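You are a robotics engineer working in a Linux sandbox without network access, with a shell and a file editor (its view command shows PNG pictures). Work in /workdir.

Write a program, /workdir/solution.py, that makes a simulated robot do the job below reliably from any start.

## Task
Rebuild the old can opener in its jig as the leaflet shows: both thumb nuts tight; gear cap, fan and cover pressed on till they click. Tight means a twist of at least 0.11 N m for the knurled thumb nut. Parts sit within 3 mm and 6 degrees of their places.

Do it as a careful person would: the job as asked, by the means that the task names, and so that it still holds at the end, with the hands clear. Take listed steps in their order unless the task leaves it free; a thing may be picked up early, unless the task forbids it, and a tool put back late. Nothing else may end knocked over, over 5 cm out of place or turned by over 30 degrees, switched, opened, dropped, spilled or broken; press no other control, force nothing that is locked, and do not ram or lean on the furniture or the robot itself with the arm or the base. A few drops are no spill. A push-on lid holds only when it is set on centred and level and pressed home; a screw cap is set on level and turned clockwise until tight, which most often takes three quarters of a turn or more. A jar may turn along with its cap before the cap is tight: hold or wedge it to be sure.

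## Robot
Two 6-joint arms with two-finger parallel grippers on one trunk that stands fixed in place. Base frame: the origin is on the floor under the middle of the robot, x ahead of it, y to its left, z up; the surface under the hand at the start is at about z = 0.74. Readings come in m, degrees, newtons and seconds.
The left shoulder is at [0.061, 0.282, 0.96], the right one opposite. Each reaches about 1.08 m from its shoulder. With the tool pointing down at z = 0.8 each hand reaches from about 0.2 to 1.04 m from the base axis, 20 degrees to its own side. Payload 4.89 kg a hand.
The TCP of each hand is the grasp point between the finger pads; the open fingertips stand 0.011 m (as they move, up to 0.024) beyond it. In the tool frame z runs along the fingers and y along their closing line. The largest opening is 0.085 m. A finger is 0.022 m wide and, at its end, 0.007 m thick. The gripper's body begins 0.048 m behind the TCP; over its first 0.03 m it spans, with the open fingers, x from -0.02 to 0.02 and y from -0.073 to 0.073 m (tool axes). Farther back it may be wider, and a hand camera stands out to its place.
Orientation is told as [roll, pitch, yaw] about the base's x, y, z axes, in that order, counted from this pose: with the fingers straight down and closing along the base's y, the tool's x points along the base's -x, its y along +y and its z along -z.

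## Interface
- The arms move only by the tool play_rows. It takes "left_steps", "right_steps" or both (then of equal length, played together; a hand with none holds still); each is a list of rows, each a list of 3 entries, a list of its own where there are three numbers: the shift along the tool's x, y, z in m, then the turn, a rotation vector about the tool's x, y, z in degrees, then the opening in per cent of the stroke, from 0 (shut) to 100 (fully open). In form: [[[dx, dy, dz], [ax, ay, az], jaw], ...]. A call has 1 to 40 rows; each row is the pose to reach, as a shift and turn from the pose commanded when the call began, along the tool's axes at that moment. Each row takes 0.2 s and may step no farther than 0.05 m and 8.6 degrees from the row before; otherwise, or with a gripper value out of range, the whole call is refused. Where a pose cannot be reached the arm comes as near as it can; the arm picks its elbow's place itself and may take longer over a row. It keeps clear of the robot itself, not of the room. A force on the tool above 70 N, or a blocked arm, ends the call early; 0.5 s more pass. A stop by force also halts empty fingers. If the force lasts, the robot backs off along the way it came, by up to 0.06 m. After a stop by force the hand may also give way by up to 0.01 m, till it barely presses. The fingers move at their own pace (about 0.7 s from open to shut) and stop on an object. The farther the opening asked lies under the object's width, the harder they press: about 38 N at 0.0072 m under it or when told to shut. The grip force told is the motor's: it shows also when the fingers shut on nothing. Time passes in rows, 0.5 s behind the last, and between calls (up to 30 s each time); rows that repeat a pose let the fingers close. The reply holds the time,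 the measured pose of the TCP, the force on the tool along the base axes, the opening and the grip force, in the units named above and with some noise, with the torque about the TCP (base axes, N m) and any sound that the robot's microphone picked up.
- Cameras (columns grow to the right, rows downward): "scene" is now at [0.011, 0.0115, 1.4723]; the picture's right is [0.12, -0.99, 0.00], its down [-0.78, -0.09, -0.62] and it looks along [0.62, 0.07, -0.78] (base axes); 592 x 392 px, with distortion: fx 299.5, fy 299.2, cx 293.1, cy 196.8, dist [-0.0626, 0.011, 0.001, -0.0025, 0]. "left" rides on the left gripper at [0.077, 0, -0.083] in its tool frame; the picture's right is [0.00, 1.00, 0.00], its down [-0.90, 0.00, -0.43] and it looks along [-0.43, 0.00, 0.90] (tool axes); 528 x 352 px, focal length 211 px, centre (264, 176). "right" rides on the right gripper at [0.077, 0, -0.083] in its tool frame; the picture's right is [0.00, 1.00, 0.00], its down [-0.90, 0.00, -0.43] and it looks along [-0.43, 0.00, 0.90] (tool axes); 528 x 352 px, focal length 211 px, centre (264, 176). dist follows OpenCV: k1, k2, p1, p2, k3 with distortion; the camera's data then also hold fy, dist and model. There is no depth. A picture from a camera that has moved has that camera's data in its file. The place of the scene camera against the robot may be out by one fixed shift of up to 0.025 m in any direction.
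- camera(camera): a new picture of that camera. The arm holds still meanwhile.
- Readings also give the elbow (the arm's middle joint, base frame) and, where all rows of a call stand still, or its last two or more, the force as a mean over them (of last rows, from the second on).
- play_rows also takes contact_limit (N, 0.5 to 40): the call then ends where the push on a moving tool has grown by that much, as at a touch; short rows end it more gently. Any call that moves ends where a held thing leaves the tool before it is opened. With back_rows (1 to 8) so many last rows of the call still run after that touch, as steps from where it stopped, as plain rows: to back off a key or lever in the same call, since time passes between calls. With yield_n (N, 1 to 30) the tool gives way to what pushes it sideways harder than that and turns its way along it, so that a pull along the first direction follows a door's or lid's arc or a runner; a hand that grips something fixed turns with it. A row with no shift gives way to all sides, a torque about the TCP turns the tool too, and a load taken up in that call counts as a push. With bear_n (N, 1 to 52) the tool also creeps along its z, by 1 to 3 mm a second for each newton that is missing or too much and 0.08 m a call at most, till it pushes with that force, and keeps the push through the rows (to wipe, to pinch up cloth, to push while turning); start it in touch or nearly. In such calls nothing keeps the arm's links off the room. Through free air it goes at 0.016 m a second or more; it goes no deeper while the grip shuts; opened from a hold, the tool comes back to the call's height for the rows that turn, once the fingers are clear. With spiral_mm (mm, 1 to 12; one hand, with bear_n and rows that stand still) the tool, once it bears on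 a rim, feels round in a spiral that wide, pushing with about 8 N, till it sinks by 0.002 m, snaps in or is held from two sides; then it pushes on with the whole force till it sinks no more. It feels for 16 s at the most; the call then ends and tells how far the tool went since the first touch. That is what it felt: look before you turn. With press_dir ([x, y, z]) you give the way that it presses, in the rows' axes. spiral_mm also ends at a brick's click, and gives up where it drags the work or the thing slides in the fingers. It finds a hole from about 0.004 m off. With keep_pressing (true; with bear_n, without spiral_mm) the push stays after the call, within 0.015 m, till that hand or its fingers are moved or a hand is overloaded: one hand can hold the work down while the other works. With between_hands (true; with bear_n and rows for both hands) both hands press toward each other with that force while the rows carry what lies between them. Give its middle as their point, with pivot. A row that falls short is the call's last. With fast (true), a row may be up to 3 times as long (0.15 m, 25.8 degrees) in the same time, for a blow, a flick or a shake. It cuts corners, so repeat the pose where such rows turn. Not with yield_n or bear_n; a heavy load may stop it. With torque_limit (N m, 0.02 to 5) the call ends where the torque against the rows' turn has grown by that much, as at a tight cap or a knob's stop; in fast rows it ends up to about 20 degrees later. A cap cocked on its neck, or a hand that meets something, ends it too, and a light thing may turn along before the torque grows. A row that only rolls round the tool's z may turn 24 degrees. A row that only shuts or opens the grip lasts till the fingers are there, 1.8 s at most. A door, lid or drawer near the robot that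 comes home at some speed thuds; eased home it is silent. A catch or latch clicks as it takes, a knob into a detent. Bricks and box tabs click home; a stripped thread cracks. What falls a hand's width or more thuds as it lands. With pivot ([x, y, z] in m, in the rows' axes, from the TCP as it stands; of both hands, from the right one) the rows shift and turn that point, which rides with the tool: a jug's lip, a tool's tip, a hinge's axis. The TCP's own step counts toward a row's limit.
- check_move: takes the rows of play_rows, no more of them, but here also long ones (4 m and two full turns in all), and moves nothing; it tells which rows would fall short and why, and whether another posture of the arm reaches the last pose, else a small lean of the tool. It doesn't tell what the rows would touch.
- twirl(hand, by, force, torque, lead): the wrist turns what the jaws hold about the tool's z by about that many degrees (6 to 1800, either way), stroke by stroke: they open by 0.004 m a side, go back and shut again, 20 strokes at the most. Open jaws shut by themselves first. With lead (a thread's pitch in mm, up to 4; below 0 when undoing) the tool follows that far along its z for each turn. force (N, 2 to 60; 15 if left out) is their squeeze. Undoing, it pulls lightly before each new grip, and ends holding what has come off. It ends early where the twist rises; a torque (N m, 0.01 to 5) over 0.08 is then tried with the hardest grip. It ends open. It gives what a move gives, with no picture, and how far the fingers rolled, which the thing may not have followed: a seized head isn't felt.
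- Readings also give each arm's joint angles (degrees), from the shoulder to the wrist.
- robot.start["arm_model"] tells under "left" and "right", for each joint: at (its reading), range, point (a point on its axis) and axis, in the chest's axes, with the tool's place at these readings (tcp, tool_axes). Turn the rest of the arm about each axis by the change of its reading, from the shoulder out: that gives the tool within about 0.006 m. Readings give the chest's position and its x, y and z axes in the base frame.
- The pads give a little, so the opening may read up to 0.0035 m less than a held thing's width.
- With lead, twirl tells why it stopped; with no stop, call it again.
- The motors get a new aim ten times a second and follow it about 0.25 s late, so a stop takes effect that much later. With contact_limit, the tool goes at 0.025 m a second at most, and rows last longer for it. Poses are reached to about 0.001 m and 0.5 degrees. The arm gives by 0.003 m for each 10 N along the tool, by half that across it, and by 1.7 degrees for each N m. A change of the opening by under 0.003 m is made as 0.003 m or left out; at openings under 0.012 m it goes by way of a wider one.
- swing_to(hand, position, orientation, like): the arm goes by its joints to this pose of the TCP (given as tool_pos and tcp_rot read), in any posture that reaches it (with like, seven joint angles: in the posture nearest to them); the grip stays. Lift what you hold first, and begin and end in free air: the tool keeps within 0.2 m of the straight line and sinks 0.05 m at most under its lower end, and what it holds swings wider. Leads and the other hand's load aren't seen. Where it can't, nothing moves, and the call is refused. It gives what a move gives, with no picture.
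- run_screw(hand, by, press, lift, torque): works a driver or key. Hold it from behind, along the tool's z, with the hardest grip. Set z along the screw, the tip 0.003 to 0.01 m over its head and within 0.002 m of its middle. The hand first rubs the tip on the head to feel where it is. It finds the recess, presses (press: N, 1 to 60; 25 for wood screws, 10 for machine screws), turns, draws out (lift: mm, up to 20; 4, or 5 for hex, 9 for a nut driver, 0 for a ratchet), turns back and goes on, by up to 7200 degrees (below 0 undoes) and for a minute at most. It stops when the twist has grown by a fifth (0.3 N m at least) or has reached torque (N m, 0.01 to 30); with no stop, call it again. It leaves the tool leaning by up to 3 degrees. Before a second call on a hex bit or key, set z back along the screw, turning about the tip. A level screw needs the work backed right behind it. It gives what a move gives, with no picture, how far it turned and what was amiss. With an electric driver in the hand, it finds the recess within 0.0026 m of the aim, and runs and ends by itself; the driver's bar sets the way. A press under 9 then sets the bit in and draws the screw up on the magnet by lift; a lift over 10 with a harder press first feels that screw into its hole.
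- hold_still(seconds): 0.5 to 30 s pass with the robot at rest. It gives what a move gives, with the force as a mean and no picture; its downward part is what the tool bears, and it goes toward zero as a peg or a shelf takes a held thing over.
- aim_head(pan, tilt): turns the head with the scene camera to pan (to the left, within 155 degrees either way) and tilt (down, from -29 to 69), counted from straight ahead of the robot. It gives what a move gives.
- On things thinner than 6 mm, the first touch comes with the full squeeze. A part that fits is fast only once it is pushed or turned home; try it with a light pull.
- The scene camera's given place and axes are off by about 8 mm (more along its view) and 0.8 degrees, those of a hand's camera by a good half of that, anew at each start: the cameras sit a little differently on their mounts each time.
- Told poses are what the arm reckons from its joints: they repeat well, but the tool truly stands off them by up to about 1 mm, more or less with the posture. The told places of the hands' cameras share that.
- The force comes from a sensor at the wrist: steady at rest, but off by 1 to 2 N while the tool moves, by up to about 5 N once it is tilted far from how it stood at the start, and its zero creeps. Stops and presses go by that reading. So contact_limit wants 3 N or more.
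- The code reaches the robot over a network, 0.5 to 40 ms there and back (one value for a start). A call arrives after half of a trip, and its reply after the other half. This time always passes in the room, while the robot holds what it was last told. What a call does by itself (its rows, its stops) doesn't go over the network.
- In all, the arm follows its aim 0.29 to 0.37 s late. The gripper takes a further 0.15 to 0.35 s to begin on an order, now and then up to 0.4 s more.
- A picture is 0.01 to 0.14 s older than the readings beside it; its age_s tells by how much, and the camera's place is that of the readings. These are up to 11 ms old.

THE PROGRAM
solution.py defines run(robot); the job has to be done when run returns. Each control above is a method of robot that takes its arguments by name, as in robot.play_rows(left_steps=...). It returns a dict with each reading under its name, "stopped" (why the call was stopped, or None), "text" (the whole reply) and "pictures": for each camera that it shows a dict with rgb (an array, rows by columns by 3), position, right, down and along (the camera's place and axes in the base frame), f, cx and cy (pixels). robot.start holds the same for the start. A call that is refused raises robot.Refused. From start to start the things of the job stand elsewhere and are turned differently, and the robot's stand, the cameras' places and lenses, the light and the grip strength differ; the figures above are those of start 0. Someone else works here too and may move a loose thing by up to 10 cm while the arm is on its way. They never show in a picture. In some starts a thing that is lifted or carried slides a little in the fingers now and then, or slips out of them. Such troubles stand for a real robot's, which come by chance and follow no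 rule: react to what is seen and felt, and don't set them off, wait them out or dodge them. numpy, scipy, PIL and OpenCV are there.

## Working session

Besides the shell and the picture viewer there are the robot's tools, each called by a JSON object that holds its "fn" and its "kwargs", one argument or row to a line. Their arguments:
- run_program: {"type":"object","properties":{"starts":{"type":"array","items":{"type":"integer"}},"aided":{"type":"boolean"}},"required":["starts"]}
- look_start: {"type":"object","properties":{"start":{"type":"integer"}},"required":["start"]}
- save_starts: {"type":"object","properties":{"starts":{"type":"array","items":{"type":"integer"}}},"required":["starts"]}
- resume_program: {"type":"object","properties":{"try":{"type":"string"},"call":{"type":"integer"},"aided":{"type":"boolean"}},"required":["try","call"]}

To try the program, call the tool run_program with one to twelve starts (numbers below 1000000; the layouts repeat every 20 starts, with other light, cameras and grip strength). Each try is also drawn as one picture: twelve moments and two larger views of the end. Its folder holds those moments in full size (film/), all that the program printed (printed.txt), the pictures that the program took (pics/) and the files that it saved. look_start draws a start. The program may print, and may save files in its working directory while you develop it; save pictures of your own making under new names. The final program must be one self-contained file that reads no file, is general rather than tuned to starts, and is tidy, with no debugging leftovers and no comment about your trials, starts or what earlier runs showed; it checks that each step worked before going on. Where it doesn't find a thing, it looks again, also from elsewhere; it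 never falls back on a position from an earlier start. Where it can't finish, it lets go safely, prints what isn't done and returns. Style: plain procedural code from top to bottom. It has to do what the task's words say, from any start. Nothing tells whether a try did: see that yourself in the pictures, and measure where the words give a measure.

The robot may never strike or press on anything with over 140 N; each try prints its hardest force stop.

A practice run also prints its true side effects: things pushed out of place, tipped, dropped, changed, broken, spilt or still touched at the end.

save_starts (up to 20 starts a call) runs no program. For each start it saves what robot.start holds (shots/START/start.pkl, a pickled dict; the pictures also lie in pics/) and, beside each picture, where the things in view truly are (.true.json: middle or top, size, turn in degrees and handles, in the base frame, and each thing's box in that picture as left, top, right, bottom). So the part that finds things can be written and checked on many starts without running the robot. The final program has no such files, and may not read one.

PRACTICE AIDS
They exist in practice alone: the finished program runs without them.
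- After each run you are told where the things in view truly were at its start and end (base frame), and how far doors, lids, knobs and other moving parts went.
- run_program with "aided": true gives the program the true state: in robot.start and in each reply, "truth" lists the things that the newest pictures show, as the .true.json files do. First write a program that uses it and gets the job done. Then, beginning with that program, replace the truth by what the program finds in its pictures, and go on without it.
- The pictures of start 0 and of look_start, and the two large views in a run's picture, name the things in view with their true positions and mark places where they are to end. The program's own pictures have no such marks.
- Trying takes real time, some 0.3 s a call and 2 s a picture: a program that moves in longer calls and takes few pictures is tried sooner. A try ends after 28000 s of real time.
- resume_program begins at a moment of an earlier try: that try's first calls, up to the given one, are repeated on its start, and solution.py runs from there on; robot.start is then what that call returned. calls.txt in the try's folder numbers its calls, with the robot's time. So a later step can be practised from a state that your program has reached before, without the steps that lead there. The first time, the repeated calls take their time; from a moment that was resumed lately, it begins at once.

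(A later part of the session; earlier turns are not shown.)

```bash
cd /workdir && ls && for f in src/*.py; do echo "#### $f"; cat $f; done
```

```text
ba0.py
cal0.npy
core.py
dev
eng.py
fitb.py
fitbase.py
fitparts.py
geo.py
lib0.py
mk.py
pics
runs
shots
solution.py
src
start0
v
#### src/10_head.py
"""Rebuilds the old can opener in its jig, in the order of the leaflet.

Lengths are in millimetres and angles in degrees. A pose is a 4 x 4 matrix. Every part is described as a few
upright cylinders and boxes; these shapes serve to find it in the pictures, to measure it and to keep clear of it.
"""
import math

import cv2
import numpy as np
from scipy.optimize import least_squares
from scipy.spatial.transform import Rotation

TABLE = 740.0
DOWN = np.diag([-1.0, 1.0, -1.0, 1.0])
STROKE = 85.0


#### src/20_shapes.py
# ---------------------------------------------------------------- shapes

def cyl(r, z0, z1, colour, x=0.0, y=0.0, bore=0.0):
    return dict(round=True, x=x, y=y, a=r, b=r, z0=z0, z1=z1, hole=bore, colour=colour)


def box(a, b, z0, z1, colour, x=0.0, y=0.0, wall=0.0):
    """A box of half sizes a and b; with a wall it is an open frame."""
    return dict(round=False, x=x, y=y, a=a, b=b, z0=z0, z1=z1, hole=wall, colour=colour)


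HOUSING = [
    cyl(10.75, 17, 24, "cream", y=72, bore=6.33), cyl(10.75, 17, 24, "cream", bore=6.33),
    cyl(6.8, 17, 31.6, "cream", y=33, bore=3.27),
    cyl(6.5, 17, 34.7, "cream", x=30), cyl(6.5, 17, 34.7, "cream", x=-30),
    cyl(2.4, 34.7, 95.7, "steel", x=30), cyl(2.4, 34.7, 95.7, "steel", x=-30),
    box(15.9, 2.85, 17, 54.7, "cream", y=-39),
    box(17.6, 8.6, 17, 24.5, "cream", y=-70, wall=2.85), box(41.6, 13.55, 17, 26.6, "cream", y=-96.8, wall=2.8),
    box(52, 113.6, 30, 36.8, "cream", wall=2.3)]


#### src/30_geom.py
# ---------------------------------------------------------------- geometry

def pose(x=0.0, y=0.0, z=0.0, yaw=0.0):
    return shifted([x, y, z], [0, 0, yaw])


def shifted(shift, turn=(0, 0, 0)):
    T = np.eye(4)
    T[:3, :3] = Rotation.from_rotvec(turn, degrees=True).as_matrix()
    T[:3, 3] = shift
    return T


def inv(T):
    return np.linalg.inv(T)


def apply(T, points):
    return np.asarray(points, float) @ T[:3, :3].T + T[:3, 3]


def yaw_of(T):
    return math.degrees(math.atan2(-T[0, 1], T[1, 1]))


def turn_of(T):
    return Rotation.from_matrix(T[:3, :3]).as_rotvec(degrees=True)


def wrap(angle, period=360.0):
    return (angle + period / 2) % period - period / 2


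def tip_depth(width):
    """How far the fingertips stand beyond the TCP; they swing on an arc as they shut."""
    return math.sqrt(57.5 ** 2 - (width / 2 - 5.65) ** 2) - 33.0


def spread(half, step):
    n = int(np.clip(2 * half / step, 2, 30))
    return ((np.arange(n) + 0.5) / n * 2 - 1) * half


def edge_points(model, eye, step=2.0):
    """Points on the edges of a model as seen from eye, and the edges' directions there."""
    points, ways = [], []

    def add(x, y, z, way):
        p = np.stack(np.broadcast_arrays(x + s["x"], y + s["y"], z), -1)
        points.append(p)
        ways.append(np.broadcast_to(way, p.shape))

    for s in model:
        solid = s["z1"] > s["z0"]
        z = (s["z0"] + s["z1"]) / 2 + spread((s["z1"] - s["z0"]) / 2, step)
        rims = [(0.0, s["z1"])] + [(0.0, s["z0"])] * solid
        if s["round"]:
            for inset, height in rims + [(s["a"] - s["hole"], s["z1"])] * (s["hole"] > 0):
                r = s["a"] - inset
                t = np.linspace(0, 2 * np.pi, 4 * int(np.clip(1.6 * r / step, 4, 15)), endpoint=False)
                add(r * np.cos(t), r * np.sin(t), height, np.c_[-np.sin(t), np.cos(t), 0 * t])
            dx, dy = eye[0] - s["x"], eye[1] - s["y"]
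            for side in (-1, 1) * solid:
                t = math.atan2(dy, dx) + side * math.acos(s["a"] / max(s["a"], math.hypot(dx, dy)))
                add(s["a"] * math.cos(t), s["a"] * math.sin(t), z, [0, 0, 1.0])
        else:
            for inset, height in rims + [(s["hole"], s["z1"])] * (s["hole"] > 0):
                a, b = s["a"] - inset, s["b"] - inset
                for side in (-1, 1):
                    add(spread(0.92 * a, step), side * b, height, [1.0, 0, 0])
                    add(side * a, spread(0.92 * b, step), height, [0, 1.0, 0])
            for i, j in [(-1, -1), (-1, 1), (1, -1), (1, 1)] * solid:
                add(i * s["a"], j * s["b"], z, [0, 0, 1.0])
    return np.vstack(points), np.vstack(ways)


def hidden(model, points, eye, skin=0.12):
    """Which of the points the model hides from eye."""
    d = eye - points
    d[abs(d) < 1e-9] = 1e-9
    out = np.zeros(len(points), bool)
    for s in model:
        if s["z1"] <= s["z0"]:
            continue
        q = points - [s["x"], s["y"], (s["z0"] + s["z1"]) / 2]
        half = np.array([s["a"], s["b"], (s["z1"] - s["z0"]) / 2]) - skin
        enter, leave = np.sort([(-half - q) / d, (half - q) / d], 0)
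        t0, t1 = np.maximum(enter.max(1), 0), np.minimum(leave.min(1), 1)
        if s["round"]:
            a, b = (d[:, :2] ** 2).sum(1), (d[:, :2] * q[:, :2]).sum(1)
            root = np.sqrt(np.maximum(b * b - a * ((q[:, :2] ** 2).sum(1) - half[0] ** 2), 0))
            t0, t1 = np.maximum(t0, (-b - root) / a), np.minimum(t1, (-b + root) / a)
        hit = t1 > t0
        if s["hole"] and not s["round"]:
            inner = half[:2] - s["hole"] + 2 * skin
            hit &= ~np.all([(abs(q + d * t[:, None])[:, :2] < inner).all(1) for t in (t0, t1)], 0)
        out |= hit
    return out


#### src/40_arm.py
# ---------------------------------------------------------------- arm

def note(hand, reply):
    """Keeps the readings of a reply."""
    name = hand["name"]
    T = np.eye(4)
    T[:3, :3] = Rotation.from_euler("xyz", reply[name + "_tcp_rot"], degrees=True).as_matrix()
    T[:3, 3] = np.array(reply[name + "_tool_pos"]) * 1000
    hand.update(pose=T @ DOWN, width=reply[name + "_width"] * 1000, force=np.array(reply[name + "_ft_force"]),
                squeeze=reply[name + "_grip_force"], stopped=reply["stopped"], text=reply["text"])


def new_hand(robot, name):
    hand = dict(robot=robot, name=name, side=1 if name == "left" else -1, jaw=STROKE, camera_fix=np.eye(4))
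    note(hand, robot.start)
    return hand


def play(hand, rows, **options):
    """Plays poses that are given in the tool's present frame."""
    steps = [[(T[:3, 3] / 1000).tolist(), turn_of(T).tolist(), hand["jaw"] / STROKE * 100] for T in rows]
    note(hand, hand["robot"].play_rows(**{hand["name"] + "_steps": steps}, **options))


def line(A, B, step, turn_step=8.0):
    """Even steps from pose A to pose B."""
    turn = turn_of(inv(A) @ B)
    n = max(1, math.ceil(np.linalg.norm(B[:3, 3] - A[:3, 3]) / step), math.ceil(np.linalg.norm(turn) / turn_step))
    rows = [A @ shifted([0, 0, 0], turn * k / n) for k in range(1, n + 1)]
    for k, T in enumerate(rows, 1):
        T[:3, 3] += (B[:3, 3] - A[:3, 3]) * k / n
    return rows


def go(hand, *targets, step=40.0, rest=2, **options):
    """Goes straight through the target poses and rests at the last; False if something stopped the arm."""
    rows = [hand["pose"]]
    for target in targets:
        rows += line(rows[-1], target, step)
    rows = rows[1:] + [rows[-1]] * rest
    start = hand["pose"]
    for k in range(0, len(rows), 40):
        play(hand, [inv(start) @ T for T in rows[k:k + 40]], **options)
        if hand["stopped"]:
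            return False
        start = rows[min(k + 39, len(rows) - 1)]
    return True


def set_jaw(hand, width):
    hand["jaw"] = float(np.clip(width, 0, STROKE))
    play(hand, [np.eye(4)] * 2)


def tool(x, y, z, yaw=0.0):
    return pose(x, y, z, yaw) @ DOWN


#### src/50_eye.py
# ---------------------------------------------------------------- pictures

def make_view(picture, fix=np.eye(4), tool_pose=None, width=STROKE):
    told = np.eye(4)
    told[:3, :3] = Rotation.from_matrix(np.stack([picture[k] for k in ("right", "down", "along")], 1)).as_matrix()
    told[:3, 3] = np.array(picture["position"]) * 1000
    return dict(told=told, T=told @ fix, tool=tool_pose, width=width, rgb=picture["rgb"],
                f=np.array([picture["f"], picture.get("fy", picture["f"])]), dist=picture.get("dist"),
                centre=np.array([picture["cx"], picture["cy"]]) - 0.5,
                image=cv2.GaussianBlur(picture["rgb"].astype(np.float32), (0, 0), 0.6))


def look(hand):
    picture = hand["robot"].camera(camera=hand["name"])["pictures"][hand["name"]]
    return make_view(picture, hand["camera_fix"], hand["pose"], hand["width"])


def pixels(view, points):
    """Where points of the base frame lie in a picture."""
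    p = apply(inv(view["T"]), points)
    q = p[..., :2] / np.maximum(p[..., 2:], 1.0)
    if view["dist"] is not None:
        k1, k2, p1, p2, _ = view["dist"]
        r2 = (q ** 2).sum(-1, keepdims=True)
        q = q * (1 + k1 * r2 + k2 * r2 ** 2 + 2 * (q @ [p2, p1])[..., None]) + r2 * [p2, p1]
    return q * view["f"] + view["centre"]


def in_sight(view, points, margin=1.0):
    """Which points lie inside the picture and are not behind the gripper."""
    uv = pixels(view, points)
    seen = (uv > 2).all(-1) & (uv < np.array(view["rgb"].shape[1::-1]) - 3).all(-1)
    if view["tool"] is not None and margin is not None:
        p = apply(inv(view["tool"]), points)
        eye = apply(inv(view["tool"]), view["T"][:3, 3])
        for x in (11 + margin, -11 - margin):
            t = np.minimum((eye[0] - x) / np.maximum(eye[0] - p[..., 0], 1e-6), 1.0)
            q = eye + (p - eye) * t[..., None]
            beside = (abs(q[..., 1]) > view["width"] / 2 - margin) & (q[..., 2] < tip_depth(view["width"]) + margin)
            seen &= ~((q[..., 0] < 11.01 + margin) & (beside | (q[..., 2] < -42)))
    return seen


def sample(image, uv):
    flat = uv.reshape(-1, 2).astype(np.float32)
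    grid = np.resize(flat, (len(flat) // 1000 + 1, 1000, 2)) if len(flat) else np.zeros((1, 1000, 2), np.float32)
    out = cv2.remap(image, grid[..., 0], grid[..., 1], cv2.INTER_CUBIC, borderMode=cv2.BORDER_REPLICATE)
    return out.reshape(-1, *image.shape[2:])[:len(flat)].reshape(*uv.shape[:-1], *image.shape[2:])


def visible_edges(view, model, T, step=2.0, margin=1.0):
    """The model's edge points in sight, with their pixels and the edges' normals in the picture."""
    eye = apply(inv(T), view["T"][:3, 3])
    points, ways = edge_points(model, eye, step)
    world = apply(T, points)
    uv = pixels(view, world)
    along = pixels(view, apply(T, points + 0.1 * ways)) - uv
    length = np.linalg.norm(along, axis=1)
    keep = in_sight(view, world, margin) & ~hidden(model, points, eye)
    keep &= length * np.linalg.norm(eye - points, axis=1) > 0.02 * view["f"][0]
    return points[keep], uv[keep], along[keep, ::-1] * [-1, 1] / length[keep, None]


def match_edges(view, model, T, reach, step=2.0, margin=1.0):
    """For each edge point, the picture's edge within reach pixels across it, and a weight for its contrast."""
    points, uv, normal = visible_edges(view, model, T, step, margin)
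    s = np.arange(-reach - 1, reach + 1.01, 0.25)
    across = uv[:, None] + normal[:, None] * s[:, None]
    profile = sum(sample(view["image"], across + k * normal[:, None, ::-1] * [1, -1]) for k in (-1, 0, 1)) / 3
    slope, s = np.linalg.norm(profile[:, 4:] - profile[:, :-4], axis=2), s[3:-3]
    left, middle, right = slope[:, :-2], slope[:, 1:-1], slope[:, 2:]
    merit = np.sqrt(middle) * (middle >= left) * (middle > right) * np.exp(-0.5 * (s / (0.6 * reach)) ** 2)
    best = np.arange(len(uv)), merit.argmax(1)
    a, b, c = left[best], middle[best], right[best]
    offset = s[best[1]] + 0.25 * np.clip((a - c) / (2 * (a - 2 * b + c) - 1e-9), -0.5, 0.5)
    return points, uv + normal * offset[:, None], normal, np.clip((b - 5) / 25, 0, 1) * (merit[best] > 0)


def misfit(view, T, matches):
    points, found, normal, _ = matches
    return ((pixels(view, apply(T, points)) - found) * normal).sum(1)


def fit(views, model, T, free, reaches=(3, 2, 1.5, 1.2), step=2.0):
    """Moves pose T till the model's edges lie on those of the pictures.

    free tells by how much each of the shifts and turns along T's own axes may be off; 0 holds it fixed.
    """
    free = np.array(free, float)
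    axes = np.diag(free)[free > 0]
    x = np.zeros(len(axes))

    def at(x):
        return T @ shifted(*np.split(x @ axes, 2))

    for reach in reaches:
        matches = [match_edges(view, model, at(x), reach, step) for view in views]
        contrast = np.concatenate([m[3] for m in matches])

        def errors(x):
            return np.concatenate([misfit(view, at(x), m) for view, m in zip(views, matches)])

        for _ in range(3):
            r = errors(x)
            J = np.stack([errors(x + 1e-3 * e) - r for e in np.eye(len(x))], 1) * 1e3
            w = contrast / (1 + (r / (0.35 * reach)) ** 2)
            x = x - np.linalg.solve(J.T @ (J * w[:, None]) + np.eye(len(x)), J.T @ (w * r) + x)
    return at(x)


def seek(view, model, T, span, pitch, yaws=(0,), step=3.0):
    """The pose within span of T, on T's level, at which the model's edges meet the most contrast."""
    image = cv2.GaussianBlur(np.sqrt(view["image"]), (0, 0), 0.8)
    gx, gy = (cv2.Sobel(image, cv2.CV_32F, k, 1 - k, scale=0.125) for k in (1, 0))
    tensor = np.stack([(gx * gx).sum(2), 2 * (gx * gy).sum(2), (gy * gy).sum(2)], -1)
    tensor /= tensor[..., :1] + tensor[..., 2:] + 0.04
    line_of_shifts = np.arange(-span, span + 0.01, pitch)
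    shifts = np.stack(np.meshgrid(line_of_shifts, line_of_shifts, [0.0]), -1).reshape(-1, 3)
    best_score, best = -1.0, T
    for yaw in yaws:
        turned = T @ pose(yaw=yaw)
        points, _, n = visible_edges(view, model, turned, step)
        if len(points) < 8:
            continue
        uv = np.rint(pixels(view, apply(turned, points) + shifts[:, None])).astype(int)
        met = tensor[np.clip(uv[..., 1], 0, tensor.shape[0] - 1), np.clip(uv[..., 0], 0, tensor.shape[1] - 1)]
        scores = np.einsum("spk,pk->s", met, np.c_[n[:, 0] ** 2 - 0.3, n.prod(1), n[:, 1] ** 2 - 0.3]) / len(points)
        if scores.max() > best_score:
            best_score, best = scores.max(), shifted(shifts[scores.argmax()]) @ turned
    return best, best_score / 0.7
```

```bash
cd /workdir && cat dev/collect.py && cat mk.py && cat geo.py && ls runs shots v | head -150
```

```text
import pickle
LOG=[]
def snap(hand,tag):
    r=hand['robot'].camera(camera=hand['name']); p=r['pictures'][hand['name']]
    LOG.append(dict(pic=p,tag=tag,hand=hand['name'],tool=hand['pose'],width=hand['width'],truth=r.get('truth')))
    return make_view(p,hand['camera_fix'],hand['pose'],hand['width'])
def guess_housing(view):
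    x,y=np.meshgrid(np.arange(450,900,4.),np.arange(-300,400,4.),indexing='ij')
    top=sample(view['image'],pixels(view,np.stack([x,y,0*x+TABLE+30],-1)))
    cream=top[...,0]+top[...,1]-1.3*top[...,2]
    k=np.full((35,67),-1.,np.float32); k[4:-4,5:-5]=1; k[k>0]/=(k>0).sum(); k[k<0]/=(k<0).sum()
    sc=cv2.filter2D(cream,-1,k)*(x<800)*(y<250)
    i=np.unravel_index(sc.argmax(),sc.shape); return pose(x[i],y[i],TABLE)
def run(robot):
    L,R=new_hand(robot,'left'),new_hand(robot,'right')
    H=guess_housing(make_view(robot.start['pictures']['scene'])); print(H[:3,3])
    for hand,other in ((R,L),(L,R)):
        x,y=H[:2,3]
        go(other,tool(480,y+330*other['side'],TABLE+280))
        go(hand,tool(x+20,y,TABLE+170)); v=snap(hand,'cal')
        H,s=seek(v,HOUSING,H,64,2,(-4,-2,0,2,4),6); H=fit([v],HOUSING,H,(9,9,0,0,0,3)); print(H[:3,3],yaw_of(H),s)
        x,y=H[:2,3]
        for dx,dy,z,yaw in ((35,0,125,0),(25,35,135,60),(25,-35,135,-60)):
            go(hand,tool(x+dx,y+dy,TABLE+z,yaw)); snap(hand,'cal')
        go(hand,tool(x,y,TABLE+200))
        for dx,dy in ((120,100),(120,300),(-40,300),(-40,100),(-200,100),(-200,300)):
            go(hand,tool(x+dx,y+dy*hand['side'],TABLE+200)); snap(hand,'survey')
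    pickle.dump(LOG,open('log.pkl','wb'))
import glob,sys
src=''.join(open(f).read() for f in sorted(glob.glob('src/*.py')))
open('core.py','w').write(src)
open('solution.py','w').write(src.rstrip('\n')+'\n'+''.join('\n\n'+open(f).read() for f in sys.argv[1:]))
import numpy as np, cv2, json, pickle
def ray(p,u,v):
    if 'dist' in p:
        K=np.array([[p['f'],0,p['cx']],[0,p.get('fy',p['f']),p['cy']],[0,0,1]])
        x,y=cv2.undistortPoints(np.array([[[u,v]]],float),K,np.array(p['dist'],float))[0,0]
    else:
        x,y=(u-p['cx'])/p['f'],(v-p['cy'])/p['f']
    return np.array(p['right'])*x+np.array(p['down'])*y+np.array(p['along'])
def onz(p,u,v,z):
    d=ray(p,u,v);o=np.array(p['position'])
    return o+d*(z-o[2])/d[2]
def proj(p,P):
    d=np.asarray(P,float)-np.asarray(p['position']); z=d@np.asarray(p['along']); x=(d@np.asarray(p['right']))/z; y=(d@np.asarray(p['down']))/z
    if 'dist' in p:
        k1,k2,p1,p2,k3=p['dist']; r2=x*x+y*y; g=1+k1*r2+k2*r2*r2+k3*r2**3
        x,y=x*g+2*p1*x*y+p2*(r2+2*x*x),y*g+p1*(r2+2*y*y)+2*p2*x*y
    return np.stack([x*p['f']+p['cx'],y*p.get('fy',p['f'])+p['cy']],-1)
def crop(p,P,half,size=400,flip=True):
    u,v=proj(p,P); s=size/(2*half)
    sg=-1 if flip else 1
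    M=np.array([[sg/s,0,u-sg*half],[0,sg/s,v-sg*half]])
    return cv2.warpAffine(p['rgb'],M,(size,size),flags=cv2.INTER_CUBIC|cv2.WARP_INVERSE_MAP)
def grid(ims,n,fn):
    ims=list(ims)
    while len(ims)%n: ims.append(ims[0]*0)
    cv2.imwrite(fn,np.vstack([np.hstack(ims[i:i+n]) for i in range(0,len(ims),n)])[:,:,::-1])
from scipy.spatial.transform import Rotation as Rot
def fixcam(p,x):
    q=dict(p); R=np.stack([p['right'],p['down'],p['along']],1)
    q['position']=p['position']+R@x[3:6]; R=R@Rot.from_rotvec(x[:3]).as_matrix()
    q['right'],q['down'],q['along']=R.T; q['cx']=p['cx']-.5; q['cy']=p['cy']-.5
    return q
def tri(obs):
    A=np.zeros((3,3));b=np.zeros(3)
    for p,(u,v) in obs:
        d=ray(p,u,v);d/=np.linalg.norm(d);M=np.eye(3)-np.outer(d,d);A+=M;b+=M@p['position']
    X=np.linalg.solve(A,b)
    return X,max(np.linalg.norm(proj(p,X)-uv) for p,uv in obs)
runs:
002_start1
003_start0
004_start0
005_start0
006_start0
007_start0
007_start1
007_start2
007_start3
007_start4
007_start5
007_start6
007_start7
007_start8
007_start9
008_start10
008_start11
008_start12
008_start13
008_start14
008_start15
008_start16
008_start17
008_start18
008_start19

shots:
0
1
10
11
12
13
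14
15
16
17
18
19
2
3
4
5
6
7
8
9

v:
a0.png
a1.png
a2.png
a3.png
a4.png
a5.png
a6.png
b.png
leaf.png
parts.png
sc0.png
sc1.png
```

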